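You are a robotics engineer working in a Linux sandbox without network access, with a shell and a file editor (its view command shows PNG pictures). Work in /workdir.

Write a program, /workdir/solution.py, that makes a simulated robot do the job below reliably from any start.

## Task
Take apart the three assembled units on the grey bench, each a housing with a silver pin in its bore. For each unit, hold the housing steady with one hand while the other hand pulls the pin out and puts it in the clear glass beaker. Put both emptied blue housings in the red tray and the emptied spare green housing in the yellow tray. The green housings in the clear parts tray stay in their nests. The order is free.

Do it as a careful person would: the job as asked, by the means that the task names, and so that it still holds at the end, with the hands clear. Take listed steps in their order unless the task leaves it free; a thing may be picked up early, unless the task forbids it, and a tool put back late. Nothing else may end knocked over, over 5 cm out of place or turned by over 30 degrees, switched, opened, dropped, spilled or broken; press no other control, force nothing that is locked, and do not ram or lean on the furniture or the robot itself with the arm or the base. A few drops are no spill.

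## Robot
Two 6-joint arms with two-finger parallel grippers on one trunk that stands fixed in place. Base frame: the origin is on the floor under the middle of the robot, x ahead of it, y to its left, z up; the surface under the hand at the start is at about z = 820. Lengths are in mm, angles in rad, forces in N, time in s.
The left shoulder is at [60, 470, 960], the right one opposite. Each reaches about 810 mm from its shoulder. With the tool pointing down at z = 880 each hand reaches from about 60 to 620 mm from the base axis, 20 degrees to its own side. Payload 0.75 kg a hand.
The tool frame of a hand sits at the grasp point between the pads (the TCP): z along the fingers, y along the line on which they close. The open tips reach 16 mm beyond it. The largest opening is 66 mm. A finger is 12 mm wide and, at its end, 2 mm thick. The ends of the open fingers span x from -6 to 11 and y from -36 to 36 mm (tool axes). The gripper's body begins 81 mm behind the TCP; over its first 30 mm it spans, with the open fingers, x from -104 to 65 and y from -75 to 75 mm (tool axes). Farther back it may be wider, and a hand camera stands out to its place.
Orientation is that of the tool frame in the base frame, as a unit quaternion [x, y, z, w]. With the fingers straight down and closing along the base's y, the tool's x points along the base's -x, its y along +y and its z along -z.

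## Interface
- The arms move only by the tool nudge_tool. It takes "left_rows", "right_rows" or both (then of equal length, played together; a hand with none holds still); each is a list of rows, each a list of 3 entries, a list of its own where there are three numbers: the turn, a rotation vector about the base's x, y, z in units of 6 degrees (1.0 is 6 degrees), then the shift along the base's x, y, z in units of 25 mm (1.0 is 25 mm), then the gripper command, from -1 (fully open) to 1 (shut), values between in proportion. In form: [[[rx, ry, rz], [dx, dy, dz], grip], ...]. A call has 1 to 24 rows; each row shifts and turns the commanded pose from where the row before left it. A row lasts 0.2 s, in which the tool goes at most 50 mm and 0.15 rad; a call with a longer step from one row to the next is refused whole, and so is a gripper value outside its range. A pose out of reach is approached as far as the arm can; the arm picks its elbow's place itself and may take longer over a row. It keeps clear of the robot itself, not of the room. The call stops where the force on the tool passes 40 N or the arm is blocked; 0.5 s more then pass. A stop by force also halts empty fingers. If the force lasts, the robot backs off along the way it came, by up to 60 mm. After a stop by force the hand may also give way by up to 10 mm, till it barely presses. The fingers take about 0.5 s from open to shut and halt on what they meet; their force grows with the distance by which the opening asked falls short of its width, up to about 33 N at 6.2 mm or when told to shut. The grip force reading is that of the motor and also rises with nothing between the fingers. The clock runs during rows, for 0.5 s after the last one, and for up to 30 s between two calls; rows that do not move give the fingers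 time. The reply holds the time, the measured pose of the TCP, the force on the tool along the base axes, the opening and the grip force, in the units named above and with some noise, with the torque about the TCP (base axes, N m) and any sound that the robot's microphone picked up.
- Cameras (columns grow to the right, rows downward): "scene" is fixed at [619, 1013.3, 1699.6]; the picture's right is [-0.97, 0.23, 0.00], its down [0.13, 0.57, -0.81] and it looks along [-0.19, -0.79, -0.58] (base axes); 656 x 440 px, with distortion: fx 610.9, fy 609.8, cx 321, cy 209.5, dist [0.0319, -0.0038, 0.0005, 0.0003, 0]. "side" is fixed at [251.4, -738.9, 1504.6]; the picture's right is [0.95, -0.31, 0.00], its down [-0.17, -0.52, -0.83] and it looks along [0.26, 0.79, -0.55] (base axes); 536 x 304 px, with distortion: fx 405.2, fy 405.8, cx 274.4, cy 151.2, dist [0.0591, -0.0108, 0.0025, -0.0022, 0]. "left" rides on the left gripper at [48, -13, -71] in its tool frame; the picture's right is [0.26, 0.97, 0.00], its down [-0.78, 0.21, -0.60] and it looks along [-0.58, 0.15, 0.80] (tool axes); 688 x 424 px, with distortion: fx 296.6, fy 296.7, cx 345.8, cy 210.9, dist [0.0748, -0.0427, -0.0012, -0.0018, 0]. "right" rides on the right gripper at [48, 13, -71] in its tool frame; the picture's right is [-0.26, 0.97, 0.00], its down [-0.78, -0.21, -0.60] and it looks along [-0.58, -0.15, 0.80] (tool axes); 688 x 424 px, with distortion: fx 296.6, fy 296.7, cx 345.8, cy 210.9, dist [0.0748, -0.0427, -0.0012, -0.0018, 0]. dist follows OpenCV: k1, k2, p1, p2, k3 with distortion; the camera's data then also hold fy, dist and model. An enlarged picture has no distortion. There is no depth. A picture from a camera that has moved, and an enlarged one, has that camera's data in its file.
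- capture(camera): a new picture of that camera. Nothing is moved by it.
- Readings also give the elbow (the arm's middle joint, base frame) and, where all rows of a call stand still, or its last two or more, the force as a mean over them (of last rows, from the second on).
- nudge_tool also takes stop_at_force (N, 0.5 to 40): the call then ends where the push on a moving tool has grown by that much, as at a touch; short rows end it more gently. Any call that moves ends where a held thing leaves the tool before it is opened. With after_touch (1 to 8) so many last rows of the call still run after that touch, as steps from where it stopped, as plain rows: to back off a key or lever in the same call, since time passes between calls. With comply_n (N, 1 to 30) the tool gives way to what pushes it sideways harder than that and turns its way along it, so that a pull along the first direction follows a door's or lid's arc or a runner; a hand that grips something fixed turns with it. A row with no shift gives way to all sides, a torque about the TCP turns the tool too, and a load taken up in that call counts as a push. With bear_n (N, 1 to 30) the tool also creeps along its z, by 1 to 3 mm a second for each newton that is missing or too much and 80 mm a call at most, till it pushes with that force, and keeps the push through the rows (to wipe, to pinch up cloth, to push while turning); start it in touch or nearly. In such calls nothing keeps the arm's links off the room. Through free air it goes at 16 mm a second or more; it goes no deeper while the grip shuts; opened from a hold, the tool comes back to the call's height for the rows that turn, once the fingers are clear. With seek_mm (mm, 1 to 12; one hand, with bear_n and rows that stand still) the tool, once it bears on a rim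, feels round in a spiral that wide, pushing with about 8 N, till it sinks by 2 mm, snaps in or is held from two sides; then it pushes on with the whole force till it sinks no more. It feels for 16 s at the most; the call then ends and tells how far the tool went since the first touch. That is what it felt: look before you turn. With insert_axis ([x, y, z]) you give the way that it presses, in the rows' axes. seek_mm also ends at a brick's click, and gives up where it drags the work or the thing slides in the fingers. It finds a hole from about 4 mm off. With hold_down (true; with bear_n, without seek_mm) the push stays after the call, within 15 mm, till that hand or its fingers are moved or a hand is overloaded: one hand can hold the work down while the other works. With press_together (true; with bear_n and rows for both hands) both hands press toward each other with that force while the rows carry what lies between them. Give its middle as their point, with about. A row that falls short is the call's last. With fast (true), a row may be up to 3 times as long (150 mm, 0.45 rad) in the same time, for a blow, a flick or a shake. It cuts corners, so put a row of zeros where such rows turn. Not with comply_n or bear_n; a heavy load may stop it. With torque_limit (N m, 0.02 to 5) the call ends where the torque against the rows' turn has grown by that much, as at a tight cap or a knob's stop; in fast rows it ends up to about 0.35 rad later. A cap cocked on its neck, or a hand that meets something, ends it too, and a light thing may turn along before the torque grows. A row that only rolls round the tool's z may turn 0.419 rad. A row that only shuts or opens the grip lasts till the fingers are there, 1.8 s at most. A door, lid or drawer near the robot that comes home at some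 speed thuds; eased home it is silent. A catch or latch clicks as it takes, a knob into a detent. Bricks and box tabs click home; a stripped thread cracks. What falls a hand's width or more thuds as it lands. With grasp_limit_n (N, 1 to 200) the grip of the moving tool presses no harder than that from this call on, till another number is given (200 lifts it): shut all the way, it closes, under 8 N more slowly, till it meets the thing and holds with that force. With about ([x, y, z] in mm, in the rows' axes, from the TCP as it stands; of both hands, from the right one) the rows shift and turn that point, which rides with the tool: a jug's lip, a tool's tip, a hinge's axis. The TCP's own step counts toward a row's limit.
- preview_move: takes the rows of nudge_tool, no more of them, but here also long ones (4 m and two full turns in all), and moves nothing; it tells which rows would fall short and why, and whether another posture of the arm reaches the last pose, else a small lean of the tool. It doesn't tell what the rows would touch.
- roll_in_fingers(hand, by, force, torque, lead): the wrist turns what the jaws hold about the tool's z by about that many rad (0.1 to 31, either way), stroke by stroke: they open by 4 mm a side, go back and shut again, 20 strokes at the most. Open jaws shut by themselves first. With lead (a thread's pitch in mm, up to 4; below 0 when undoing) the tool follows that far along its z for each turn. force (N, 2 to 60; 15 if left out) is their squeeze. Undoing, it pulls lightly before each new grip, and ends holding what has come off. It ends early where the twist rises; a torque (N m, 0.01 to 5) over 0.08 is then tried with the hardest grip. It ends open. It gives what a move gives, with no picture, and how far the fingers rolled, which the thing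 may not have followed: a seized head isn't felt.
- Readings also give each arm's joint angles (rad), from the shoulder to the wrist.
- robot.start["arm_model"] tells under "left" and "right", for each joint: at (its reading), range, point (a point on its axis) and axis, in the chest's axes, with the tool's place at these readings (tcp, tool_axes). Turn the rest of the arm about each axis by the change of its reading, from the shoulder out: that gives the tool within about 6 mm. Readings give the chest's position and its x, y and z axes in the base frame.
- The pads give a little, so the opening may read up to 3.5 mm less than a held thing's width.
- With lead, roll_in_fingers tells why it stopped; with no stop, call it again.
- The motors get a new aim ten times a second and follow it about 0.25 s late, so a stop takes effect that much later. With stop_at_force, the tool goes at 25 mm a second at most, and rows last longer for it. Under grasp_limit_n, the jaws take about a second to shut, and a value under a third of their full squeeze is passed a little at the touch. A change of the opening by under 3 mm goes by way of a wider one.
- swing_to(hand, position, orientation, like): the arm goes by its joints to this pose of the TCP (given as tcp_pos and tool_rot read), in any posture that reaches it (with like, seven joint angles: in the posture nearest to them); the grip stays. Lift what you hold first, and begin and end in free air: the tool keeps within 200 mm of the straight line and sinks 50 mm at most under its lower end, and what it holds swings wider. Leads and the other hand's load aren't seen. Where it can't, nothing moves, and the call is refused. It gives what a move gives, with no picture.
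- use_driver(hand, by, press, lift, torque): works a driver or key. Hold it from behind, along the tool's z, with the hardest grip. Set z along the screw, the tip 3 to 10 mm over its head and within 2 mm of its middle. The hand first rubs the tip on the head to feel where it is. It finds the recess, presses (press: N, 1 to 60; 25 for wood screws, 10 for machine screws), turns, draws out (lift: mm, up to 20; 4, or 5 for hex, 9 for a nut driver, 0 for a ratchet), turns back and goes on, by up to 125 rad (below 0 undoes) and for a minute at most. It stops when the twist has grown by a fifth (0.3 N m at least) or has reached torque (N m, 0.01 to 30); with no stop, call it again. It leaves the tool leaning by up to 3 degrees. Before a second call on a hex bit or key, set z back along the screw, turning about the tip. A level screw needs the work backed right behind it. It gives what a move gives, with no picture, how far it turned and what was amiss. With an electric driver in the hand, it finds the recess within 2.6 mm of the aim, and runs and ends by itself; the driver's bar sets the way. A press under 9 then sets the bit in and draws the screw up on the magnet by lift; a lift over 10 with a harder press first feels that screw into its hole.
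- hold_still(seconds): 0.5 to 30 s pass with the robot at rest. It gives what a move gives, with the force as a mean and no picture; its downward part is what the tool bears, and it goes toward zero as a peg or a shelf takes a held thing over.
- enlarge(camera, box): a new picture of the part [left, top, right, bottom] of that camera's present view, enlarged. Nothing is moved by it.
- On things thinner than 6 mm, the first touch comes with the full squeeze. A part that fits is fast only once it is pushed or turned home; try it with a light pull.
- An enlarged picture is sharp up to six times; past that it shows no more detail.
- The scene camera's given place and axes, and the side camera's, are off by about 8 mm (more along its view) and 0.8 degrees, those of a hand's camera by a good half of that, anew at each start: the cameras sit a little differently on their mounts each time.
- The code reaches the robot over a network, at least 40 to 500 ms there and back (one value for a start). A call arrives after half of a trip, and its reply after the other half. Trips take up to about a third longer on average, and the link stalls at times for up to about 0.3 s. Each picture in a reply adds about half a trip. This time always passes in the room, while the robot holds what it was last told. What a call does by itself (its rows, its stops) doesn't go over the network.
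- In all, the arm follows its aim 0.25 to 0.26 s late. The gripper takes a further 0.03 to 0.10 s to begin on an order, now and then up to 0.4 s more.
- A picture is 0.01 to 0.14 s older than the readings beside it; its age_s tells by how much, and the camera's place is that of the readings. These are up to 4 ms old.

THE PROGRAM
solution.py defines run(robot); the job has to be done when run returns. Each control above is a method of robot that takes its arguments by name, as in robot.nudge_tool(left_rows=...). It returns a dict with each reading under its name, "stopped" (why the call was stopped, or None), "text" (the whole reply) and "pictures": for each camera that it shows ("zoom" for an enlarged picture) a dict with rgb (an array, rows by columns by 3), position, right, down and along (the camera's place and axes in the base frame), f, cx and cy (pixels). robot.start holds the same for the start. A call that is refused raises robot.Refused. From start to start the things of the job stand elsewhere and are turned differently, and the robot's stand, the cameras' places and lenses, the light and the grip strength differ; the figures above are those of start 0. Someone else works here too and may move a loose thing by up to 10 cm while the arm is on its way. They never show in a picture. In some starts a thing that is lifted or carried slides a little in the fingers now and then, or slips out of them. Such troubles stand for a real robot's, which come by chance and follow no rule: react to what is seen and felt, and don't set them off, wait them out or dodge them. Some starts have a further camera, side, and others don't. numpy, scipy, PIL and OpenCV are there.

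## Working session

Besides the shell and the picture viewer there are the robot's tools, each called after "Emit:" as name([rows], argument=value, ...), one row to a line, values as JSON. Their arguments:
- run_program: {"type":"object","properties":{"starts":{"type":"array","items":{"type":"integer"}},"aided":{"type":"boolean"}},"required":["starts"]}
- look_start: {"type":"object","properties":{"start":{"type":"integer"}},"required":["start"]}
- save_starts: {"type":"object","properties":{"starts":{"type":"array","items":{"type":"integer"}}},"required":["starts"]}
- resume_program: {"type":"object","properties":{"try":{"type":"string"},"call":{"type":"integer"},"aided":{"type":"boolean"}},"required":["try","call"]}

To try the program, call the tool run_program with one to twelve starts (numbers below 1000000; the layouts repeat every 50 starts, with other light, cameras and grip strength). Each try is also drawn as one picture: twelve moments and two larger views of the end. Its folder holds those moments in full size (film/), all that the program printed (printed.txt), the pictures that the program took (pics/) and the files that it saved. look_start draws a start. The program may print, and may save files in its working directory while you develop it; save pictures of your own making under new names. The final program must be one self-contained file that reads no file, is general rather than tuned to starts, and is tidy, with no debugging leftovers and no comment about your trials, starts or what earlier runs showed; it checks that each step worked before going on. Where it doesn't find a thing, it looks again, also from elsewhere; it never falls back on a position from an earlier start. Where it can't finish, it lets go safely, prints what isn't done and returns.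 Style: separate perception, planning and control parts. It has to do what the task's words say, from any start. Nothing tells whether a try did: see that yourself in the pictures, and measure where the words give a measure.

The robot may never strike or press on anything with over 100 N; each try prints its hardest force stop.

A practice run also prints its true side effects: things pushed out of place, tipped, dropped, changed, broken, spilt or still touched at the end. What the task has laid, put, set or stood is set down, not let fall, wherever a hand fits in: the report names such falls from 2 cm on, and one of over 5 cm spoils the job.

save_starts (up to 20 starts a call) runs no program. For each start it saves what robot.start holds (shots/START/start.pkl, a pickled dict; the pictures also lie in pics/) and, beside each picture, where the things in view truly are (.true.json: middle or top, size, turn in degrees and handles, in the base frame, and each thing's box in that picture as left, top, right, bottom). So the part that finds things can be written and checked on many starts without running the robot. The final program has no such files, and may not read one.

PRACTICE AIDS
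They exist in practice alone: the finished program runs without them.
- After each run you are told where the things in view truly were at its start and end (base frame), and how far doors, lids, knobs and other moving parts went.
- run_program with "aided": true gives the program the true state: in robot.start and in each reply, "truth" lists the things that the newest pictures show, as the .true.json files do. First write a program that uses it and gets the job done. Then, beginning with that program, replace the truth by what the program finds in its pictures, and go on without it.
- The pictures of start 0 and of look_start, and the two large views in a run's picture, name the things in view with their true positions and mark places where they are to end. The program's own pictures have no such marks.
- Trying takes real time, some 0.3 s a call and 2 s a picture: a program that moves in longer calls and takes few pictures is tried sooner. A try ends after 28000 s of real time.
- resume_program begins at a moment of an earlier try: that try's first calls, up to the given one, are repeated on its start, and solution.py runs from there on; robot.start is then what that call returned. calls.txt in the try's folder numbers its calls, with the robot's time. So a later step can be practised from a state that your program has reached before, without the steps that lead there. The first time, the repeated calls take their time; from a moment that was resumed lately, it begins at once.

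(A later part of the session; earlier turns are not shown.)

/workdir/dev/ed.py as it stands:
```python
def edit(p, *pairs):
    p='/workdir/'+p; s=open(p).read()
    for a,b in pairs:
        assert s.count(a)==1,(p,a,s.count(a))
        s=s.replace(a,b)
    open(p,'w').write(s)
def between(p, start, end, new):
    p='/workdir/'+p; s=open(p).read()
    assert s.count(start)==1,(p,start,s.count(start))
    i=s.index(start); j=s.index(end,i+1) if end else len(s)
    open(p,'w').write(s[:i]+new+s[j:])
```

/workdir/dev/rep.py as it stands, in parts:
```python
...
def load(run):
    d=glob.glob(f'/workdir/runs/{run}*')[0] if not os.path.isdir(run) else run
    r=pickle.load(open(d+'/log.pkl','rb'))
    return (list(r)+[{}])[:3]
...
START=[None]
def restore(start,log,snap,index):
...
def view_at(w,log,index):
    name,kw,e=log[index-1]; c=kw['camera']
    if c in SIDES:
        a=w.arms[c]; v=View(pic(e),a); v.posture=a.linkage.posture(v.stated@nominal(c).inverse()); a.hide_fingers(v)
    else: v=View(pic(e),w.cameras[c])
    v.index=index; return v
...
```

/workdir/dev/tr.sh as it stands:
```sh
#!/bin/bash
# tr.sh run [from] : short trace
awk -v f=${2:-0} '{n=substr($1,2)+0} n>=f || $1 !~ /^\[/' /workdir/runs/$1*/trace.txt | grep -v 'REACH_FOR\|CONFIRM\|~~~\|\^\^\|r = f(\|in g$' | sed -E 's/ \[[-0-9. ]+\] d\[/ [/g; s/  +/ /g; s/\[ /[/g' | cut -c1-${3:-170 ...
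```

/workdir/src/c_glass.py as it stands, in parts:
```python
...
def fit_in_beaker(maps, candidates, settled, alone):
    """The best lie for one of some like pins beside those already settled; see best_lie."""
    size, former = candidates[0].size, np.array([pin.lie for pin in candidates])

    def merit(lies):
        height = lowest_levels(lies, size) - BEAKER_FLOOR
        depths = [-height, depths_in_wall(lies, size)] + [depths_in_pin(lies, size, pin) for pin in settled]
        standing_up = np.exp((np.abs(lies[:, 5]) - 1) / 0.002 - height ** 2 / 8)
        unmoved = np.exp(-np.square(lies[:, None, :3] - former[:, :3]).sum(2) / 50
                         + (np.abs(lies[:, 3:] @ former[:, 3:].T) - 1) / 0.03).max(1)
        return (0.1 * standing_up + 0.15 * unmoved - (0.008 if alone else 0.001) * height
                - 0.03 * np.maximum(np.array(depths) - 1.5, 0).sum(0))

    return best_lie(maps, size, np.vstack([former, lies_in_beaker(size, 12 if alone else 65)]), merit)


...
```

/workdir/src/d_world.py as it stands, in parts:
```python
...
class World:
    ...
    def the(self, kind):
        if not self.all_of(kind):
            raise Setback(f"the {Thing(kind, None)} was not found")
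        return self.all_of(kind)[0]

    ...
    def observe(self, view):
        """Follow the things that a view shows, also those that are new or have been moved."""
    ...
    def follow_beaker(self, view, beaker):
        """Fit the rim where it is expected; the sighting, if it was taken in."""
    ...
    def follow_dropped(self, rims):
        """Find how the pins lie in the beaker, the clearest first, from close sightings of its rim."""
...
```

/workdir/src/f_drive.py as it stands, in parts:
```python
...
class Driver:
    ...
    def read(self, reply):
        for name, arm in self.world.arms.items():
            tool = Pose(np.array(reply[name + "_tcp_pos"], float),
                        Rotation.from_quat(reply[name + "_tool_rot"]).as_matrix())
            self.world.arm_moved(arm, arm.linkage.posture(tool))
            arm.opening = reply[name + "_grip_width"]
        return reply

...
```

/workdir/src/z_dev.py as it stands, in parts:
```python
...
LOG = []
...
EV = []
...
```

Emit:
run_program(starts=[25,26,28,67,63,64], aided=true)

```text
start 25: the program ran to its end; ended at 696 s after 358 calls; force stops 0; side effects: none; picture: runs/021_start25/film.png
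truly, at the start (base frame, mm): bearing housing middle [410.0, -200.0, 831.0], turned -90.0 degrees; aluminium pin middle [410.0, -200.0, 848.0], turned -90.0 degrees; lab beaker middle [674.0, -68.0, 867.0], turned 124.0 degrees; bearing housing middle [410.0, -70.0, 831.0], turned -90.0 degrees; aluminium pin middle [410.0, -70.0, 848.0], turned -90.0 degrees; spare bearing housing middle [410.0, 60.0, 830.0], turned -90.0 degrees; short aluminium pin middle [410.0, 60.0, 844.0], turned -90.0 degrees; reject tray middle [612.0, -232.0, 837.0], turned 96.0 degrees; hold tray middle [581.0, 92.0, 837.0], turned 83.0 degrees; laptop power plug middle [590.0, -397.0, 865.0], turned 90.0 degrees; inspect button middle [605.0, 262.0, 880.0], slid to -0.0 (shut 0.0, open 4.0)
truly, at the end (base frame, mm): bearing housing middle [641.0, -240.0, 835.0], turned 161.0 degrees; aluminium pin middle [679.0, -50.0, 877.0], turned -131.0 degrees; lab beaker middle [671.0, -68.0, 867.0], turned 124.0 degrees; bearing housing middle [572.0, -235.0, 835.0], turned -104.0 degrees; aluminium pin middle [654.0, -73.0, 852.0], turned -128.0 degrees; spare bearing housing middle [557.0, 96.0, 834.0], turned -61.0 degrees; reject tray middle [613.0, -232.0, 837.0], turned 96.0 degrees; hold tray middle [581.0, 92.0, 837.0], turned 83.0 degrees
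truly, parts that move: inspect button slides from 0 (shut) to 4 (open) mm: -0 at the start, -0 to -0 on the way, -0 at the end; recipe dial turns from -45 (shut) to 45 (open) degrees: -45 at the start, -45 to -45 on the way, -45 at the end; beacon switch turns from 0 (shut) to 90 (open) degrees: 90 at the start, 90 to 90 on the way, 90 at the end; camera switch turns from 0 (shut) to 90 (open) degrees: 90 at the start, 90 to 90 on the way, 90 at the end
Not done: a pin fell and is not in the beaker
PINS ['r20 z57 t1', 'r18 z32 t0', 'r7 z16 t90']
['[34] STOP stopped in row 9 (right hand): the held thing left the tool; the commanded pose ', '[34] SETBACK the right hand lost its load', '[192] SETBACK a fallen pin cannot be reached', '[196] SETBACK a fallen pin cannot be reached', '[200] SETBACK a fallen pin cannot be reached', '[204] SETBACK a fallen pin cannot be reached', '[303] SETBACK the right hand missed the housing', '[342] SETBACK a fallen pin cannot be reached', '[346] SETBACK a fallen pin cannot be reached', '[350] SETBACK a fallen pin cannot be reached', '[354] SETBACK a fallen pin cannot be reached']

start 26: the program ran to its end; ended at 519 s after 290 calls; force stops 0; side effects: none; picture: runs/021_start26/film.png
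truly, at the start (base frame, mm): bearing housing middle [410.0, -150.0, 831.0], turned -90.0 degrees; aluminium pin middle [410.0, -150.0, 848.0], turned -90.0 degrees; lab beaker middle [621.0, -21.0, 867.0], turned -143.0 degrees; bearing housing middle [410.0, -20.0, 831.0], turned -90.0 degrees; aluminium pin middle [410.0, -20.0, 848.0], turned -90.0 degrees; spare bearing housing middle [410.0, 110.0, 830.0], turned -90.0 degrees; short aluminium pin middle [410.0, 110.0, 844.0], turned -90.0 degrees; reject tray middle [591.0, -191.0, 837.0], turned 100.0 degrees; hold tray middle [597.0, 157.0, 837.0], turned 147.0 degrees; laptop power plug middle [590.0, -347.0, 865.0], turned 90.0 degrees; camera data plug middle [590.0, -433.0, 877.0], turned 90.0 degrees; inspect button middle [605.0, 312.0, 880.0], slid to -0.0 (shut 0.0, open 4.0)
truly, at the end (base frame, mm): bearing housing middle [618.0, -187.0, 835.0], turned -88.0 degrees; aluminium pin middle [631.0, -32.0, 852.0], turned -119.0 degrees; lab beaker middle [623.0, -18.0, 867.0], turned -137.0 degrees; bearing housing middle [547.0, -198.0, 835.0], turned -81.0 degrees; aluminium pin middle [629.0, -3.0, 852.0], turned -132.0 degrees; spare bearing housing middle [584.0, 138.0, 834.0], turned -78.0 degrees; reject tray middle [591.0, -191.0, 837.0], turned 100.0 degrees; hold tray middle [597.0, 157.0, 837.0], turned 147.0 degrees; laptop power plug middle [590.0, -347.0, 865.0], turned 90.0 degrees
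truly, parts that move: inspect button slides from 0 (shut) to 4 (open) mm: -0 at the start, -0 to -0 on the way, -0 at the end; recipe dial turns from -45 (shut) to 45 (open) degrees: -45 at the start, -45 to -45 on the way, -45 at the end; beacon switch turns from 0 (shut) to 90 (open) degrees: 90 at the start, 90 to 90 on the way, 90 at the end; camera switch turns from 0 (shut) to 90 (open) degrees: 90 at the start, 90 to 90 on the way, 90 at the end
PINS ['r16 z32 t0', 'r16 z32 t0', 'r18 z28 t180']
['[23] SETBACK the blue housing has been moved', '[206] STOP stopped in row 17 (right hand): the held thing left the tool; the commanded pos', '[206] SETBACK the right hand lost its load']

start 28: the program ran to its end; ended at 469 s after 293 calls; force stops 0; side effects: none; picture: runs/021_start28/film.png
truly, at the start (base frame, mm): bearing housing middle [360.0, -200.0, 831.0], turned -90.0 degrees; aluminium pin middle [360.0, -200.0, 848.0], turned -90.0 degrees; lab beaker middle [664.0, -80.0, 867.0], turned 2.0 degrees; bearing housing middle [360.0, -70.0, 831.0], turned -90.0 degrees; aluminium pin middle [360.0, -70.0, 848.0], turned -90.0 degrees; spare bearing housing middle [360.0, 60.0, 830.0], turned -90.0 degrees; short aluminium pin middle [360.0, 60.0, 844.0], turned -90.0 degrees; reject tray middle [516.0, -187.0, 837.0], turned -10.0 degrees; hold tray middle [631.0, 76.0, 837.0], turned -14.0 degrees; laptop power plug middle [540.0, -397.0, 865.0], turned 90.0 degrees; camera data plug middle [540.0, -483.0, 877.0], turned 90.0 degrees; inspect button middle [555.0, 262.0, 880.0], slid to -0.0 (shut 0.0, open 4.0); recipe dial middle [555.0, 317.0, 880.0], turned to -45.0 degrees (shut -45.0, open 45.0)
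truly, at the end (base frame, mm): bearing housing middle [510.0, -213.0, 835.0], turned -178.0 degrees; aluminium pin middle [679.0, -91.0, 877.0], turned -149.0 degrees; lab beaker middle [676.0, -91.0, 867.0], turned 1.0 degrees; bearing housing middle [525.0, -144.0, 835.0], turned -96.0 degrees; aluminium pin middle [678.0, -91.0, 848.0], turned -130.0 degrees; spare bearing housing middle [641.0, 100.0, 834.0], turned 0.0 degrees; short aluminium pin middle [682.0, -110.0, 911.0], turned -143.0 degrees; reject tray middle [516.0, -187.0, 837.0], turned -10.0 degrees; hold tray middle [631.0, 76.0, 837.0], turned -14.0 degrees; inspect button middle [555.0, 262.0, 880.0], slid to -0.0 (shut 0.0, open 4.0); recipe dial middle [555.0, 317.0, 880.0], turned to -45.0 degrees (shut -45.0, open 45.0); beacon switch middle [555.0, 372.0, 880.0], turned to 90.0 degrees (shut 0.0, open 90.0); laptop power plug middle [540.0, -397.0, 865.0], turned 90.0 degrees; camera switch middle [555.0, 425.0, 880.0], turned to 90.0 degrees (shut 0.0, open 90.0)
truly, parts that move: inspect button slides from 0 (shut) to 4 (open) mm: -0 at the start, -0 to -0 on the way, -0 at the end; recipe dial turns from -45 (shut) to 45 (open) degrees: -45 at the start, -45 to -45 on the way, -45 at the end; beacon switch turns from 0 (shut) to 90 (open) degrees: 90 at the start, 90 to 90 on the way, 90 at the end; camera switch turns from 0 (shut) to 90 (open) degrees: 90 at the start, 90 to 90 on the way, 90 at the end
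PINS ['r3 z57 t63', 'r2 z28 t63', 'r20 z91 t16']
['[194] SETBACK the pin meets another in the beaker', '[221] SETBACK the pin meets another in the beaker', '[262] SETBACK the green housing is no longer before the left hand']

start 67: the program ran to its end; ended at 405 s after 270 calls; force stops 0; side effects: none; picture: runs/021_start67/film.png
truly, at the start (base frame, mm): bearing housing middle [360.0, -100.0, 831.0], turned -90.0 degrees; aluminium pin middle [360.0, -100.0, 848.0], turned -90.0 degrees; lab beaker middle [584.0, 2.0, 867.0], turned 162.0 degrees; bearing housing middle [360.0, 30.0, 831.0], turned -90.0 degrees; aluminium pin middle [360.0, 30.0, 848.0], turned -90.0 degrees; spare bearing housing middle [360.0, 160.0, 830.0], turned -90.0 degrees; short aluminium pin middle [360.0, 160.0, 844.0], turned -90.0 degrees; reject tray middle [600.0, -162.0, 837.0], turned 95.0 degrees; hold tray middle [560.0, 219.0, 839.0], turned -45.0 degrees; inspect button middle [555.0, 362.0, 880.0], slid to -0.0 (shut 0.0, open 4.0); laptop power plug middle [540.0, -297.0, 865.0], turned 90.0 degrees; recipe dial middle [555.0, 417.0, 880.0], turned to -45.0 degrees (shut -45.0, open 45.0)
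truly, at the end (base frame, mm): bearing housing middle [558.0, -166.0, 835.0], turned -170.0 degrees; aluminium pin middle [595.0, -11.0, 852.0], turned -46.0 degrees; lab beaker middle [588.0, 3.0, 867.0], turned 162.0 degrees; bearing housing middle [624.0, -147.0, 835.0], turned -168.0 degrees; aluminium pin middle [570.0, 9.0, 852.0], turned -32.0 degrees; spare bearing housing middle [544.0, 203.0, 835.0], turned -79.0 degrees; short aluminium pin middle [599.0, 16.0, 848.0], turned -115.0 degrees; reject tray middle [600.0, -162.0, 837.0], turned 95.0 degrees; hold tray middle [561.0, 219.0, 839.0], turned -45.0 degrees; laptop power plug middle [540.0, -297.0, 865.0], turned 90.0 degrees; camera data plug middle [540.0, -383.0, 877.0], turned 90.0 degrees; inspect button middle [555.0, 362.0, 880.0], slid to -0.0 (shut 0.0, open 4.0); recipe dial middle [555.0, 417.0, 880.0], turned to -45.0 degrees (shut -45.0, open 45.0); beacon switch middle [555.0, 472.0, 880.0], turned to 90.0 degrees (shut 0.0, open 90.0)
truly, parts that move: inspect button slides from 0 (shut) to 4 (open) mm: -0 at the start, -0 to -0 on the way, -0 at the end; recipe dial turns from -45 (shut) to 45 (open) degrees: -45 at the start, -45 to -45 on the way, -45 at the end; beacon switch turns from 0 (shut) to 90 (open) degrees: 90 at the start, 90 to 90 on the way, 90 at the end; camera switch turns from 0 (shut) to 90 (open) degrees: 90 at the start, 90 to 90 on the way, 90 at the end
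PINS ['r16 z32 t0', 'r19 z32 t0', 'r17 z28 t0']
[]

start 63: the program ran to its end; ended at 391 s after 246 calls; force stops 0; side effects: none; picture: runs/021_start63/film.png
truly, at the start (base frame, mm): bearing housing middle [410.0, -150.0, 831.0], turned -90.0 degrees; aluminium pin middle [410.0, -150.0, 848.0], turned -90.0 degrees; lab beaker middle [642.0, 10.0, 867.0], turned 10.0 degrees; bearing housing middle [410.0, -20.0, 831.0], turned -90.0 degrees; aluminium pin middle [410.0, -20.0, 848.0], turned -90.0 degrees; spare bearing housing middle [410.0, 110.0, 830.0], turned -90.0 degrees; short aluminium pin middle [410.0, 110.0, 844.0], turned -90.0 degrees; reject tray middle [591.0, -159.0, 837.0], turned 17.0 degrees; hold tray middle [603.0, 172.0, 839.0], turned -163.0 degrees
truly, at the end (base frame, mm): bearing housing middle [577.0, -116.0, 835.0], turned -158.0 degrees; aluminium pin middle [640.0, 23.0, 852.0], turned -55.0 degrees; lab beaker middle [648.0, 8.0, 867.0], turned 9.0 degrees; bearing housing middle [599.0, -182.0, 835.0], turned -114.0 degrees; aluminium pin middle [640.0, -6.0, 852.0], turned -111.0 degrees; spare bearing housing middle [605.0, 169.0, 835.0], turned -73.0 degrees; short aluminium pin middle [667.0, 10.0, 848.0], turned -48.0 degrees; reject tray middle [591.0, -159.0, 837.0], turned 17.0 degrees; hold tray middle [604.0, 172.0, 839.0], turned -163.0 degrees
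truly, parts that move: inspect button slides from 0 (shut) to 4 (open) mm: -0 at the start, -0 to -0 on the way, -0 at the end; recipe dial turns from -45 (shut) to 45 (open) degrees: -45 at the start, -45 to -45 on the way, -45 at the end; beacon switch turns from 0 (shut) to 90 (open) degrees: 90 at the start, 90 to 90 on the way, 90 at the end; camera switch turns from 0 (shut) to 90 (open) degrees: 90 at the start, 90 to 90 on the way, 90 at the end
PINS ['r17 z32 t0', 'r16 z32 t0', 'r19 z28 t0']
[]

start 64: the program ran to its end; ended at 376 s after 245 calls; force stops 0; side effects: none; picture: runs/021_start64/film.png
truly, at the start (base frame, mm): bearing housing middle [410.0, -150.0, 831.0], turned -90.0 degrees; aluminium pin middle [410.0, -150.0, 848.0], turned -90.0 degrees; lab beaker middle [528.0, 89.0, 867.0], turned -89.0 degrees; bearing housing middle [410.0, -20.0, 831.0], turned -90.0 degrees; aluminium pin middle [410.0, -20.0, 848.0], turned -90.0 degrees; spare bearing housing middle [410.0, 110.0, 830.0], turned -90.0 degrees; short aluminium pin middle [410.0, 110.0, 844.0], turned -90.0 degrees; reject tray middle [598.0, -235.0, 839.0], turned -92.0 degrees; hold tray middle [616.0, 206.0, 837.0], turned -92.0 degrees
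truly, at the end (base frame, mm): bearing housing middle [556.0, -233.0, 837.0], turned -106.0 degrees; aluminium pin middle [544.0, 87.0, 852.0], turned -19.0 degrees; lab beaker middle [527.0, 83.0, 867.0], turned -82.0 degrees; bearing housing middle [624.0, -240.0, 837.0], turned -119.0 degrees; aluminium pin middle [517.0, 68.0, 852.0], turned -90.0 degrees; spare bearing housing middle [593.0, 207.0, 834.0], turned -71.0 degrees; short aluminium pin middle [516.0, 96.0, 848.0], turned -62.0 degrees; reject tray middle [598.0, -235.0, 839.0], turned -92.0 degrees; hold tray middle [616.0, 206.0, 837.0], turned -92.0 degrees; laptop power plug middle [590.0, -347.0, 865.0], turned 90.0 degrees
truly, parts that move: inspect button slides from 0 (shut) to 4 (open) mm: -0 at the start, -0 to -0 on the way, -0 at the end; recipe dial turns from -45 (shut) to 45 (open) degrees: -45 at the start, -45 to -45 on the way, -45 at the end; beacon switch turns from 0 (shut) to 90 (open) degrees: 90 at the start, 90 to 90 on the way, 90 at the end; camera switch turns from 0 (shut) to 90 (open) degrees: 90 at the start, 90 to 90 on the way, 90 at the end
PINS ['r17 z32 t0', 'r18 z32 t0', 'r17 z28 t0']
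[]
```

```bash
cd /workdir && dev/tr.sh 021_start25 25 230 | grep -v ' go \| see ' | head -70; echo; dev/tr.sh 021_start25 0 230 | grep 'pins\|stray\|bore'| tail -12
```

```text
[26] touch to [404.4 -57.6 824.8] F [2.0, 0.3, 6.9] [1.0, 0.0, 2.1]
[27] opening left 39.5 -> 47.1
[27] PULL right blue cpu 19
[33] opening right 16.5 -> 24.0
[34] STOP stopped in row 9 (right hand): the held thing left the tool; the commanded pose is now the measured one
[34] SETBACK the right hand lost its load
[34] TAKE_STOCK cpu 20
[35] opening right 46.0 -> 46.3
[40] opening left 66.0 -> 65.6
[47] SEARCH_FOR cpu 22
[49] bore 0.54
[49] TAKE_STOCK cpu 22
[53] TAKE_APART cpu 23
[53] HOLD left blue cpu 25
[58] touch from [403.9 -59.9 828. ]
[64] touch to [404.9 -60.2 824.6] F [6.2, -5.6, 5.8] [4.6, -4.3, 5.2]
[65] opening left 39.5 -> 47.4
[65] PULL right blue cpu 26
[72] opening right 16.5 -> 23.8
[74] DROP right right cpu 28
[85] lower 0.0 foot 69
[88] lower 0.0 foot 53
[89] opening right 29.5 -> 29.7
[96] opening left 66.0 -> 66.0
[99] TAKE_STOCK cpu 30
[104] pins [('b', [-17, -4, 32], 0)] 2 [0.63] true [([-16, -5, 32], 0)]
[104] CLEAR_AWAY blue cpu 33
[110] opening right 27.700000000000003 -> 35.5
[111] SET_DOWN right cpu 35
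[120] lower 7.6 foot 12
[120] put blue [409.4 -74.5 819.3] -> [568.7 -237.6 824. ] 76
[121] opening right 48.2 -> 48.2
[125] TAKE_STOCK cpu 36
[130] pins [('b', [-17, -5, 31], 0)] 2 [0.63] true [([-16, -5, 32], 0)]
[130] TAKE_APART cpu 39
[130] HOLD left green cpu 40
[135] touch from [405.2 76.4 828. ]
[137] touch to [405. 75.9 824.4] F [4.4, -2.0, 7.3] [0.5, -0.6, -1.4]
[138] opening left 39.5 -> 47.1
[138] PULL right green cpu 42
[144] opening right 16.5 -> 24.1
[146] DROP right right cpu 43
[159] lower 0.0 foot 70
[162] lower 0.0 foot 62
[163] opening right 29.5 -> 29.7
[170] opening left 66.0 -> 65.9
[173] TAKE_STOCK cpu 45
[178] pins [('b', [-17, -6, 32], 1), ('g', [16, -9, 28], 0)] 2 [0.59, 0.53, 0.09] true [([-17, -7, 32], 0)]
[178] SEARCH_FOR cpu 56
[180] stray [668.6 -70. 820. ] False 0.23 [16.2 -9. 27.5] [0. 0. 10.] 
[182] stray [630. -90. 820.] False 0.1 [16.2 -9. 27.5] [0. 0. 10.] 
[184] stray [630. 90. 820.] False 0.29 [16.2 -9. 27.5] [0. 0. 10.] 
[186] stray [470. -90. 820.] False 0.1 [16.2 -9. 27.5] [0. 0. 10.] 
[188] stray [630. -270. 820.] True 0.37 [677.3 -288.3 839. ] [9.6 2.6 1.3] [([410.0, -200.0, 848.0], 0, -90.0), ([653.0, -73.0, 852.0], 0, -130.0)]
[188] TAKE_STOCK cpu 77
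[192] pins [('b', [-17, -6, 32], 1)] 2 [0.57] true [([-17, -7, 32], 0)]
[192] FETCH cpu 81
[192] SETBACK a fallen pin cannot be reached
[192] TAKE_STOCK cpu 81
[196] pins [('b', [-17, -6, 31], 0)] 2 [0.57] true [([-17, -7, 32], 0)]
[196] FETCH cpu 85
[196] SETBACK a fallen pin cannot be reached
[196] TAKE_STOCK cpu 86
[200] pins [('b', [-17, -6, 31], 0)] 2 [0.57] true [([-17, -7, 32], 0)]
[200] FETCH cpu 90
[200] SETBACK a fallen pin cannot be reached
[200] TAKE_STOCK cpu 90
[204] pins [('b', [-17, -6, 31], 0)] 2 [0.57] true [([-17, -7, 32], 0)]
[204] FETCH cpu 93
[204] SETBACK a fallen pin cannot be reached

[200] pins [('b', [-17, -6, 31], 0)] 2 [0.57] true [([-17, -7, 32], 0)]
[204] pins [('b', [-17, -6, 31], 0)] 2 [0.57] true [([-17, -7, 32], 0)]
[208] pins [('b', [-17, -7, 31], 0)] 2 [0.58] true [([-17, -7, 32], 0)]
[232] pins [('b', [-17, -6, 31], 0)] 2 [0.58] true [([-17, -7, 32], 0)]
[248] pins [('b', [-17, -6, 31], 0)] 2 [0.57] true [([-17, -7, 32], 0)]
[297] pins [('b', [-17, -6, 32], 1), ('b', [9, 17, 56], 1)] 2 [0.49, 0.39] true [([9, 16, 57], 1), ([-16, -7, 32], 0)]
[311] pins [('b', [-17, -6, 32], 1), ('b', [9, 17, 56], 2)] 2 [0.46, 0.42] true [([9, 16, 57], 1), ([-16, -7, 32], 0)]
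[342] pins [('b', [-17, -6, 32], 1), ('b', [10, 18, 57], 2)] 2 [0.47, 0.42] true [([9, 16, 57], 1), ([-16, -7, 32], 0)]
[346] pins [('b', [-17, -6, 33], 0), ('b', [9, 17, 57], 2)] 2 [0.45, 0.41] true [([9, 16, 57], 1), ([-16, -7, 32], 0)]
[350] pins [('b', [-17, -6, 32], 1), ('b', [9, 17, 57], 2)] 2 [0.44, 0.43] true [([9, 16, 57], 1), ([-16, -7, 32], 0)]
[354] pins [('b', [-17, -6, 32], 1), ('b', [9, 17, 57], 3)] 2 [0.45, 0.43] true [([9, 16, 57], 1), ([-16, -7, 32], 0)]
[358] pins [('b', [-17, -6, 32], 1), ('b', [9, 17, 57], 3)] 2 [0.45, 0.42] true [([9, 16, 57], 1), ([-16, -7, 32], 0)]
```

```bash
cd /workdir && for s in 26 28 67 63 64; do echo == $s; dev/tr.sh 021_start$s 0 250 | grep 'pins\|stray\|bore\|lower\|SETB\|SEARCH\|FETCH\|DROP' ; done
```

```text
== 26
[23] SETBACK the blue housing has been moved
[45] DROP right right cpu 27
[59] lower 0.0 foot 69
[63] lower 0.0 foot 46
[79] pins [('b', [9, 16, 32], 1)] 2 [0.55] true [([10, 15, 32], 0)]
[98] lower 0.0 foot 4
[108] pins [('b', [10, 16, 31], 0)] 2 [0.53] true [([10, 15, 32], 0)]
[126] DROP right right cpu 45
[138] lower 0.0 foot 69
[141] lower 0.0 foot 51
[157] pins [('b', [9, 16, 32], 1), ('b', [10, -14, 32], 0)] 2 [0.51, 0.29] true [([10, -14, 32], 0), ([10, 15, 32], 0)]
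[177] lower 0.0 foot 4
[187] pins [('b', [9, 16, 31], 0), ('b', [9, -13, 33], 0)] 2 [0.52, 0.3] true [([10, -14, 32], 0), ([10, 15, 32], 0)]
[205] DROP right right cpu 67
[206] SETBACK the right hand lost its load
[216] pins [('b', [7, 16, 33], 0), ('b', [8, -14, 32], 0)] 2 [0.52, 0.31] true [([8, -13, 32], 0), ([6, 15, 32], 0)]
[216] SEARCH_FOR cpu 76
[218] stray [543.5 -62.3 820. ] True 0.35 [560.3 -7.5 831.5] [-8.1 5.9 -0.3] [([632.0, -31.0, 852.0], 0, -120.0), ([630.0, -3.0, 852.0], 0, -132.0), ([564.0, -3.0, 833.0], 90, 53.0)]
[222] pins [('b', [7, 16, 33], 1), ('b', [8, -14, 32], 0)] 2 [0.53, 0.31] true [([8, -13, 32], 0), ([6, 15, 32], 0)]
[222] FETCH cpu 87
[225] stray [560.3 -7.5 820. ] True 0.59 [559. -5.7 836.3] [-7.9 6.1 0.3] [([632.0, -31.0, 852.0], 0, -120.0), ([630.0, -3.0, 852.0], 0, -132.0), ([564.0, -3.0, 833.0], 90, 53.0)]
[237] pins [('b', [6, 16, 33], 0), ('b', [8, -14, 32], 1)] 2 [0.5, 0.29] true [([8, -13, 32], 0), ([6, 15, 32], 0)]
[237] DROP left cpu 94
[249] lower 0.0 foot 71
[251] lower 0.0 foot 63
[263] pins [('b', [7, 17, 32], 0), ('b', [9, -13, 32], 0), ('g', [-19, 0, 28], 0)] 2 [0.49, 0.38, 0.26, 0.38, 0.25] true [([9, -13, 32], 0), ([7, 16, 32], 0), ([-17, 0, 28], 180)]
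[280] lower 0.0 foot 5
[290] pins [('b', [7, 17, 32], 1), ('b', [9, -14, 32], 0), ('g', [-18, 0, 28], 1)] 2 [0.51, 0.39, 0.24, 0.38, 0.22] true [([9, -13, 32], 0), ([7, 16, 32], 0), ([-17, 0, 28], 180)]
== 28
[36] DROP right right cpu 22
[49] lower 0.0 foot 70
[54] lower 0.0 foot 51
[70] pins [('b', [-1, -1, 28], 60)] 2 [0.5] true [([0, 0, 29], 60)]
[85] lower 0.0 foot 4
[95] pins [('b', [-1, -1, 28], 59)] 2 [0.5] true [([0, 0, 29], 60)]
[112] DROP right right cpu 39
[124] lower 0.0 foot 69
[127] lower 0.0 foot 52
[143] pins [('b', [-1, 0, 28], 60), ('b', [10, -11, 70], 6)] 2 [0.48, 0.56] true [([10, -12, 70], 9), ([0, 0, 29], 60)]
[157] lower 0.0 foot 4
[167] pins [('b', [-1, 0, 28], 60), ('b', [10, -11, 70], 6)] 2 [0.59, 0.45] true [([10, -12, 70], 9), ([0, 0, 29], 60)]
[184] DROP right right cpu 60
[194] lower 31.0 foot 101
[194] SETBACK the pin meets another in the beaker
[206] pins [('b', [-1, 0, 28], 61), ('b', [10, -11, 69], 7)] 2 [0.59, 0.42] true [([10, -12, 69], 10), ([0, 0, 29], 61)]
[206] DROP right cpu 68
[221] lower 30.5 foot 99
[221] SETBACK the pin meets another in the beaker
[229] pins [('b', [-1, -1, 27], 62), ('b', [2, 1, 57], 64)] 2 [0.27, 0.21] true [([1, 0, 57], 61), ([-1, 0, 28], 62)]
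[229] DROP right cpu 77
[242] lower 0.0 foot 75
[247] lower 7.7 foot 74
[258] pins [('b', [-1, 0, 27], 63), ('b', [1, 1, 56], 64), ('g', [4, -19, 91], 16)] 2 [0.54, 0.61, 0.41, 0.33] true [([1, 0, 57], 63), ([0, 0, 28], 63), ([4, -19, 91], 16)]
[262] SETBACK the green housing is no longer before the left hand
[268] pins [('b', [-1, 0, 27], 63), ('b', [1, 1, 56], 64), ('g', [4, -19, 91], 17)] 2 [0.41, 0.61, 0.42, 0.34] true [([1, 0, 57], 63), ([0, 0, 28], 63), ([4, -19, 91], 16)]
[283] lower 0.0 foot 5
[293] pins [('b', [-1, 0, 27], 63), ('b', [1, 1, 56], 64), ('g', [4, -19, 90], 16)] 2 [0.42, 0.6, 0.44, 0.32] true [([1, 0, 57], 63), ([0, 0, 28], 63), ([4, -19, 91], 16)]
== 67
[35] DROP left left cpu 21
[48] lower 0.0 foot 69
[53] lower 0.0 foot 46
[70] pins [('b', [9, -15, 32], 1)] 2 [0.48] true [([9, -13, 32], 0)]
[89] lower 0.0 foot 5
[99] pins [('b', [9, -15, 32], 0)] 2 [0.49] true [([9, -13, 32], 0)]
[115] DROP left left cpu 39
[131] lower 0.0 foot 69
[134] lower 0.0 foot 49
[150] pins [('b', [8, -18, 32], 1), ('b', [-17, 3, 32], 0)] 2 [0.5, 0.4] true [([9, -14, 32], 0), ([-16, 5, 32], 0)]
[171] lower 4.4 foot 9
[181] pins [('b', [8, -17, 32], 0), ('b', [-17, 4, 32], 0)] 2 [0.5, 0.39] true [([9, -14, 32], 0), ([-16, 5, 32], 0)]
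[207] DROP right right cpu 62
[221] lower 0.0 foot 70
[224] lower 0.0 foot 53
[241] pins [('b', [9, -16, 32], 1), ('b', [-17, 4, 32], 0), ('g', [13, 13, 27], 0)] 2 [0.47, 0.33, 0.35, 0.33, 0.2] true [([9, -15, 32], 0), ([-16, 5, 32], 0), ([13, 12, 28], 0)]
[260] lower 7.6 foot 12
[270] pins [('b', [9, -15, 32], 1), ('b', [-16, 4, 32], 0), ('g', [13, 12, 27], 0)] 2 [0.46, 0.32, 0.37, 0.32, 0.22] true [([9, -15, 32], 0), ([-16, 5, 32], 0), ([13, 12, 28], 0)]
== 63
[35] DROP left left cpu 23
[50] lower 0.0 foot 71
[53] lower 0.0 foot 52
[69] pins [('b', [-9, 15, 32], 0)] 2 [0.48] true [([-9, 15, 32], 0)]
[83] lower 0.0 foot 3
[93] pins [('b', [-9, 15, 32], 0)] 2 [0.47] true [([-9, 15, 32], 0)]
[109] DROP left left cpu 40
[123] lower 0.0 foot 71
[126] lower 0.0 foot 52
[142] pins [('b', [-7, 16, 32], 0), ('b', [-8, -14, 32], 1)] 2 [0.51, 0.25] true [([-7, 15, 32], 0), ([-8, -14, 32], 0)]
[156] lower 0.0 foot 5
[166] pins [('b', [-6, 17, 31], 0), ('b', [-8, -14, 32], 0)] 2 [0.55, 0.27] true [([-7, 15, 32], 0), ([-8, -14, 32], 0)]
[182] DROP left left cpu 58
[195] lower 0.0 foot 71
[197] lower 0.0 foot 62
[213] pins [('b', [-9, 16, 31], 0), ('b', [-9, -15, 32], 0), ('g', [18, 2, 27], 0)] 2 [0.44, 0.35, 0.31, 0.33, 0.31] true [([-10, 15, 32], 0), ([-10, -14, 32], 0), ([17, 2, 28], 0)]
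[236] lower 0.0 foot 6
[246] pins [('b', [-9, 16, 31], 0), ('b', [-10, -15, 32], 1), ('g', [18, 2, 28], 0)] 2 [0.44, 0.37, 0.3, 0.35, 0.3] true [([-10, 15, 32], 0), ([-10, -14, 32], 0), ([17, 2, 28], 0)]
== 64
[37] DROP left left cpu 23
[49] lower 0.0 foot 70
[53] lower 0.0 foot 44
[69] pins [('b', [18, 1, 33], 0)] 2 [0.48] true [([18, 1, 32], 0)]
[88] lower 0.0 foot 4
[98] pins [('b', [18, 1, 33], 0)] 2 [0.49] true [([18, 1, 32], 0)]
[117] DROP left left cpu 42
[129] lower 0.0 foot 69
[133] lower 0.0 foot 48
[149] pins [('b', [17, 5, 33], 0), ('b', [-10, -14, 32], 0)] 2 [0.44, 0.42] true [([17, 6, 32], 0), ([-10, -12, 32], 0)]
[164] lower 0.0 foot 3
[174] pins [('b', [17, 6, 33], 0), ('b', [-10, -14, 33], 0)] 2 [0.43, 0.45] true [([17, 6, 32], 0), ([-10, -12, 32], 0)]
[190] DROP left left cpu 63
[203] lower 0.0 foot 70
[205] lower 0.0 foot 60
[221] pins [('b', [17, 6, 33], 0), ('b', [-11, -15, 32], 1), ('g', [-10, 15, 27], 0)] 2 [0.45, 0.25, 0.37, 0.25, 0.15] true [([17, 6, 32], 0), ([-10, -13, 32], 0), ([-11, 15, 28], 0)]
[235] lower 0.0 foot 4
[245] pins [('b', [17, 6, 33], 0), ('b', [-11, -15, 32], 1), ('g', [-10, 15, 28], 0)] 2 [0.42, 0.24, 0.36, 0.24, 0.15] true [([17, 6, 32], 0), ([-10, -13, 32], 0), ([-11, 15, 28], 0)]
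```

```bash
cd /workdir && dev/tr.sh 021_start25 296 200 | head -24; echo; dev/tr.sh 021_start28 255 200 | head -20; cat dev/show2.py; OMP_NUM_THREADS=1 python dev/show2.py 3 0.8 021_start25:177,178,187,188 021_start26:217,218
```

```text
[297] pins [('b', [-17, -6, 32], 1), ('b', [9, 17, 56], 1)] 2 [0.49, 0.39] true [([9, 16, 57], 1), ([-16, -7, 32], 0)]
[297] CLEAR_AWAY blue cpu 119
[299] see right #299 red? [-1.7 -2.9] y-1 | yellow [-2.3 -0.4] y0 | blue? [-2.8 -2.7] y-1 | blue [-4.4 -2.1] y-0 | green? [-2.8 0.4] y0
[300] go right x1 0.9 [-0.6 -0.4 -0.5]
[301] see right #301 yellow [-2.3 -0.4] y-0 | blue [-4.5 -2. ] y0
[302] go right x1 0.7 [0.2 -0.2 -0.6]
[303] opening right 27.700000000000003 -> 46.7
[303] SETBACK the right hand missed the housing
[303] TAKE_STOCK cpu 124
[304] opening right 66.0 -> 65.8
[308] see fixed #308 red [-1.7 -2.9] y-1 | yellow [-2.3 -0.4] y-0 | blue [-2.8 -2.7] y-1 | blue? [-4.5 -0. ] y-7 | green [-2.7 0.4] y0 | beaker [-1.3 -5. ]
[309] see fixed #309 red [-1.7 -2.9] y-1 | yellow [-2.3 -0.4] y-0 | blue? [-2.8 -2.7] y-1 | blue [-4.6 -0.3] y-7 | green [-2.7 0.4] y0
[311] pins [('b', [-17, -6, 32], 1), ('b', [9, 17, 56], 2)] 2 [0.46, 0.42] true [([9, 16, 57], 1), ([-16, -7, 32], 0)]
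[311] CLEAR_AWAY blue cpu 129
[313] see right #313 red? [-1.7 -2.9] y-1 | yellow [-2.3 -0.3] y-0 | blue? [-2.8 -2.7] y-1 | blue? [-4.6 -0.3] y-7 | green [-2.7 0.4] y0
[315] put blue [404.4 -169.3 819.6] -> [403.2 -171.6 819.6] 101
[315] see right #315 red [-1.7 -2.9] y-1 | yellow [-2.3 -0.2] y-0 | blue [-2.8 -2.8] y-1 | blue [-5.9 -2.4] y-1 | green [-2.7 0.5] y0
[317] go right x1 0.8 [-0.5 -0.1 -0.6]
[318] see right #318 yellow [-2.3 -0.3] y-0 | blue [-5.7 -2.3] y-0
[319] go right x1 0.7 [-0.1 -0.4 0.5]
[320] opening right 27.700000000000003 -> 35.6
[321] SET_DOWN right cpu 135
[324] see right #324 red [-1.8 -2.9] y-1
[327] go right x2 0.9 [-0.8 -0.1 -0.3]

[255] see fixed #255 red [4.5 0.4] y1 | yellow [5.4 3.3] y1 | blue? [3.5 1.6] y1 | green [1.7 3.3] y-1 | beaker [5.1 2.3]
[256] see fixed #256 red [4.5 0.4] y1 | yellow [5.5 3.3] y1 | blue [3.5 1.6] y1 | blue [4.6 0.3] y-0 | green [1.7 3.3] y-1 | beaker [5.3 1.5]
[258] pins [('b', [-1, 0, 27], 63), ('b', [1, 1, 56], 64), ('g', [4, -19, 91], 16)] 2 [0.54, 0.61, 0.41, 0.33] true [([1, 0, 57], 63), ([0, 0, 28], 63), ([4, -19, 91], 16)]
[258] CLEAR_AWAY green cpu 89
[260] see left #260 red [4.5 0.4] y1 | green [1.8 3.3] y-1
[261] go left x1 2.2 [-0.9 0.2 -2. ]
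[262] see left #262 red [4.5 0.4] y1
[262] SETBACK the green housing is no longer before the left hand
[262] TAKE_STOCK cpu 91
[265] put green [363.7 63.3 819.7] -> [451.1 92.3 819.7] 88
[265] see fixed #265 red [4.4 0.4] y1 | yellow [5.5 3.2] y1 | blue? [3.6 1.6] y0 | green [3.1 4.1] y0 | beaker [5.1 1.8]
[266] see fixed #266 red [4.5 0.4] y1 | yellow [5.6 3.2] y1 | blue [3.6 1.6] y0 | blue [4.6 0.3] y-0 | green [2.9 4.3] y0 | beaker [5.2 1.6]
[268] pins [('b', [-1, 0, 27], 63), ('b', [1, 1, 56], 64), ('g', [4, -19, 91], 17)] 2 [0.41, 0.61, 0.42, 0.34] true [([1, 0, 57], 63), ([0, 0, 28], 63), ([4, -19, 91], 16)]
[268] CLEAR_AWAY green cpu 100
[270] see left #270 red [4.6 0.2] y1 | yellow? [5.7 3.1] y1 | blue? [3.7 1.4] y0 | green [2.9 4.1] y0
[271] go left x1 0.7 [0.1 -0.6 -0.3]
[272] see left #272 red [4.6 0.1] y1 | yellow? [5.7 3.1] y1 | blue [4.6 0.1] y-0 | green [2.8 4.2] y0
[273] go left x1 1.3 [-0.3 1.2 0.3]
[274] opening left 31.5 -> 39.7
[275] SET_DOWN left cpu 103
exec(open('/workdir/dev/rep.py').read())
# show2.py cols scale run:idx ...
ims=[]; cache={}
for a in sys.argv[3:]:
    r,idx=a.split(':')
    start,log,snap=load(r); START[0]=start
    for i in map(int,idx.split(',')):
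        if i in snap:
            w,v=restore(start,log,snap,i); w.observe(v); ims.append(overlay(w,v))
        elif log[i-1][0] in('capture','enlarge'):
            im=pic(log[i-1][2])['rgb'][...,::-1].copy(); cv2.putText(im,str(i),(3,14),0,0.5,(0,255,255),1); ims.append(im)
mosaic(ims,int(sys.argv[1]),sc=float(sys.argv[2]))
```

View /workdir/dev/m.png

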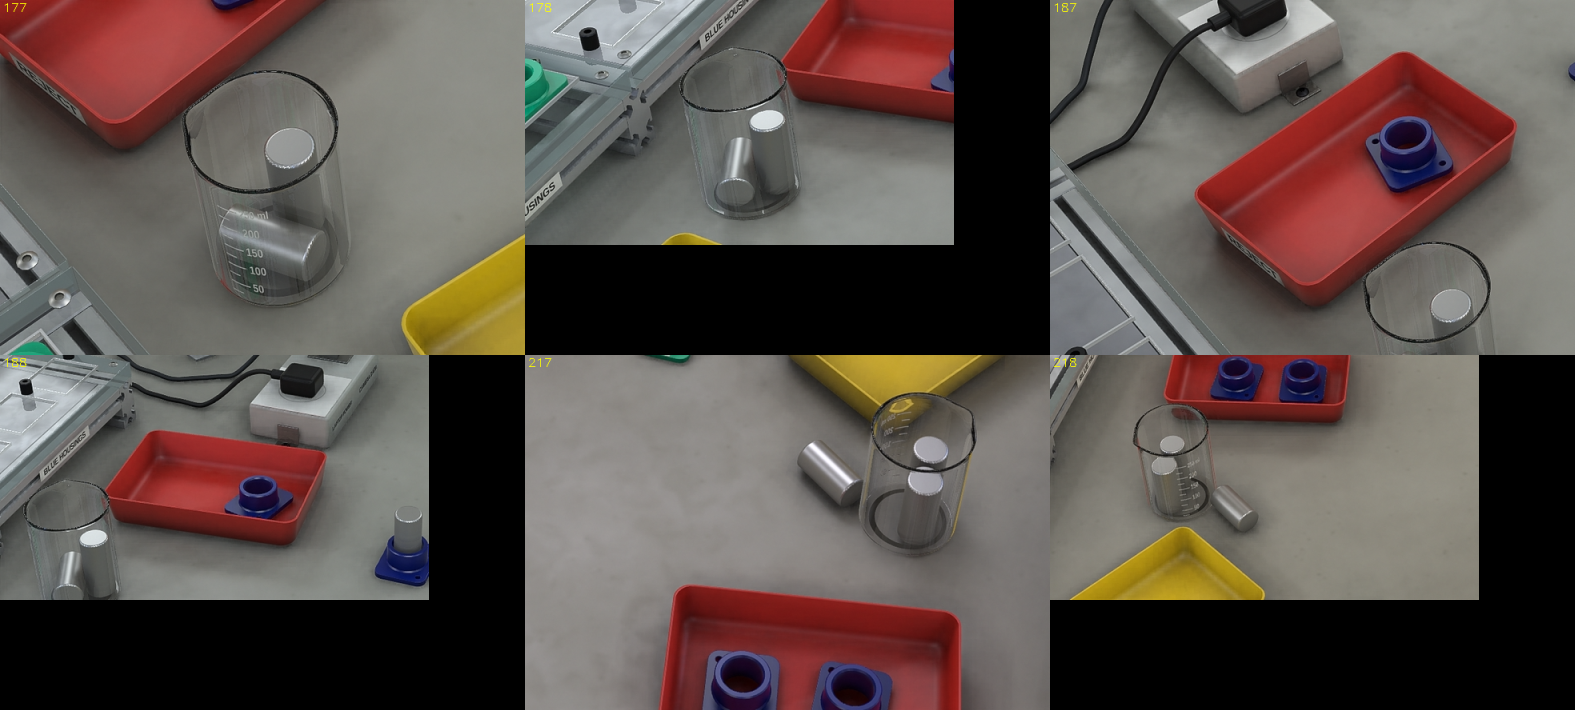

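```bash
cd /workdir && cat > dev/t_pin2.py <<'E'
# t_pin2.py RUN... : replay follow_dropped at the first look after each drop
exec(open('/workdir/dev/rep.py').read())
exec(os.environ.get('SET',''))
for d in sorted(sum([glob.glob(f'/workdir/runs/{r}*') for r in sys.argv[1:]],[])):
    start,log,snap=load(d); START[0]=start
    for i,(name,kw,e) in enumerate(log,1):
        if name!='enlarge' or log[i-2][0]!='capture' or i-1 not in snap or kw['camera']!='scene': continue
        S=snap[i-1]
        if not S['pins'][0] or (all(p[2] for p in S['pins'][0]) and not os.environ.get('ALL')): continue
        VERBOSE=False
        w,v=restore(start,log,snap,i-1); w.observe(v); b=w.the('beaker')
        rims=[w.follow_beaker(view_at(w,log,k),b) for k in (i,i+1)[:int(os.environ.get('NV',2))] if log[k-1][0]=='enlarge']
        LOG[:]=log[:i+1]; VERBOSE=True; EV.clear(); print(d[-11:],end=' ')
        w.follow_dropped(list(filter(None,rims)))
E
cat > /tmp/e3.py <<'E'
import sys; sys.path.insert(0,'dev')
from ed import *
edit('src/c_glass.py',
 ('''        unmoved = np.exp(-np.square(lies[:, None, :3] - former[:, :3]).sum(2) / 50
                         + (np.abs(lies[:, 3:] @ former[:, 3:].T) - 1) / 0.03).max(1)
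        return (0.1 * standing_up + 0.15 * unmoved - (0.008 if alone else 0.001) * height
''','''        unmoved = np.exp((np.abs(lies[:, 3:] @ former[:, 3:].T) - 1) / 0.03
                         - np.square(lies[:, None, :3] - former[:, :3]).sum(2) / 50)
        return (0.05 * standing_up + (trust * unmoved).max(1) - (0.008 if alone else 0.001) * height
'''),
 ('''np.array([pin.lie for pin in candidates])
''','''np.array([pin.lie for pin in candidates])
    trust = np.array([0.15 if pin.located else 0.04 for pin in candidates])
'''))
E
python /tmp/e3.py; (OMP_NUM_THREADS=1 timeout 550 python dev/t_pin2.py 021_start2 > /tmp/a.txt & OMP_NUM_THREADS=1 timeout 550 python dev/t_pin2.py 021_start6 > /tmp/b.txt; wait); cat /tmp/a.txt /tmp/b.txt
```

```text
021_start25 [104]   pins [('b', [-17, -4, 32], 0)] 2 [0.63]  true [([-16, -5, 32], 0)]
021_start25 [178]   pins [('b', [-17, -7, 32], 1), ('g', [7, 4, 16], 88)] 2 [0.59, 0.54, 0.33]  true [([-17, -7, 32], 0)]
021_start25 [297]   pins [('b', [-17, -6, 32], 1), ('b', [9, 18, 57], 3)] 2 [0.49, 0.41]  true [([9, 16, 57], 1), ([-16, -7, 32], 0)]
021_start26 [79]   pins [('b', [10, 16, 31], 0)] 2 [0.52]  true [([10, 15, 32], 0)]
021_start26 [157]   pins [('b', [9, 16, 31], 1), ('b', [10, -14, 32], 0)] 2 [0.52, 0.28]  true [([10, -14, 32], 0), ([10, 15, 32], 0)]
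021_start26 [263]   pins [('b', [7, 17, 31], 1), ('b', [9, -14, 32], 0), ('g', [-18, 0, 28], 1)] 2 [0.49, 0.39, 0.26, 0.39, 0.24]  true [([9, -13, 32], 0), ([7, 16, 32], 0), ([-17, 0, 28], 180)]
021_start28 [70]   pins [('b', [-1, -1, 28], 60)] 2 [0.5]  true [([0, 0, 29], 60)]
021_start28 [143]   pins [('b', [-1, 1, 28], 60), ('b', [10, -11, 70], 6)] 2 [0.48, 0.56]  true [([10, -12, 70], 9), ([0, 0, 29], 60)]
021_start28 [258]   pins [('b', [-1, 0, 27], 63), ('b', [1, 1, 56], 64), ('g', [4, -19, 91], 16)] 2 [0.38, 0.61, 0.41, 0.34]  true [([1, 0, 57], 63), ([0, 0, 28], 63), ([4, -19, 91], 16)]
021_start63 [69]   pins [('b', [-9, 16, 32], 0)] 2 [0.47]  true [([-9, 15, 32], 0)]
021_start63 [142]   pins [('b', [-7, 15, 32], 0), ('b', [-8, -14, 32], 1)] 2 [0.41, 0.39]  true [([-7, 15, 32], 0), ([-8, -14, 32], 0)]
021_start63 [213]   pins [('b', [-9, 16, 31], 0), ('b', [-10, -15, 32], 1), ('g', [19, 1, 27], 0)] 2 [0.47, 0.35, 0.31, 0.36, 0.35]  true [([-10, 15, 32], 0), ([-10, -14, 32], 0), ([17, 2, 28], 0)]
021_start64 [69]   pins [('b', [18, 1, 32], 2)] 2 [0.49]  true [([18, 1, 32], 0)]
021_start64 [149]   pins [('b', [17, 5, 33], 1), ('b', [-10, -13, 32], 1)] 2 [0.44, 0.43]  true [([17, 6, 32], 0), ([-10, -12, 32], 0)]
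021_start64 [221]   pins [('b', [17, 6, 33], 1), ('b', [-11, -15, 32], 1), ('g', [-10, 15, 28], 0)] 2 [0.45, 0.45, 0.38, 0.44, 0.15]  true [([17, 6, 32], 0), ([-10, -13, 32], 0), ([-11, 15, 28], 0)]
021_start67 [70]   pins [('b', [9, -15, 32], 1)] 2 [0.48]  true [([9, -13, 32], 0)]
021_start67 [150]   pins [('b', [8, -17, 32], 0), ('b', [-17, 3, 32], 0)] 2 [0.51, 0.37]  true [([9, -14, 32], 0), ([-16, 5, 32], 0)]
021_start67 [241]   pins [('b', [9, -16, 32], 1), ('b', [-17, 4, 32], 0), ('g', [13, 12, 27], 0)] 2 [0.47, 0.44, 0.34, 0.34, 0.24]  true [([9, -15, 32], 0), ([-16, 5, 32], 0), ([13, 12, 28], 0)]
```

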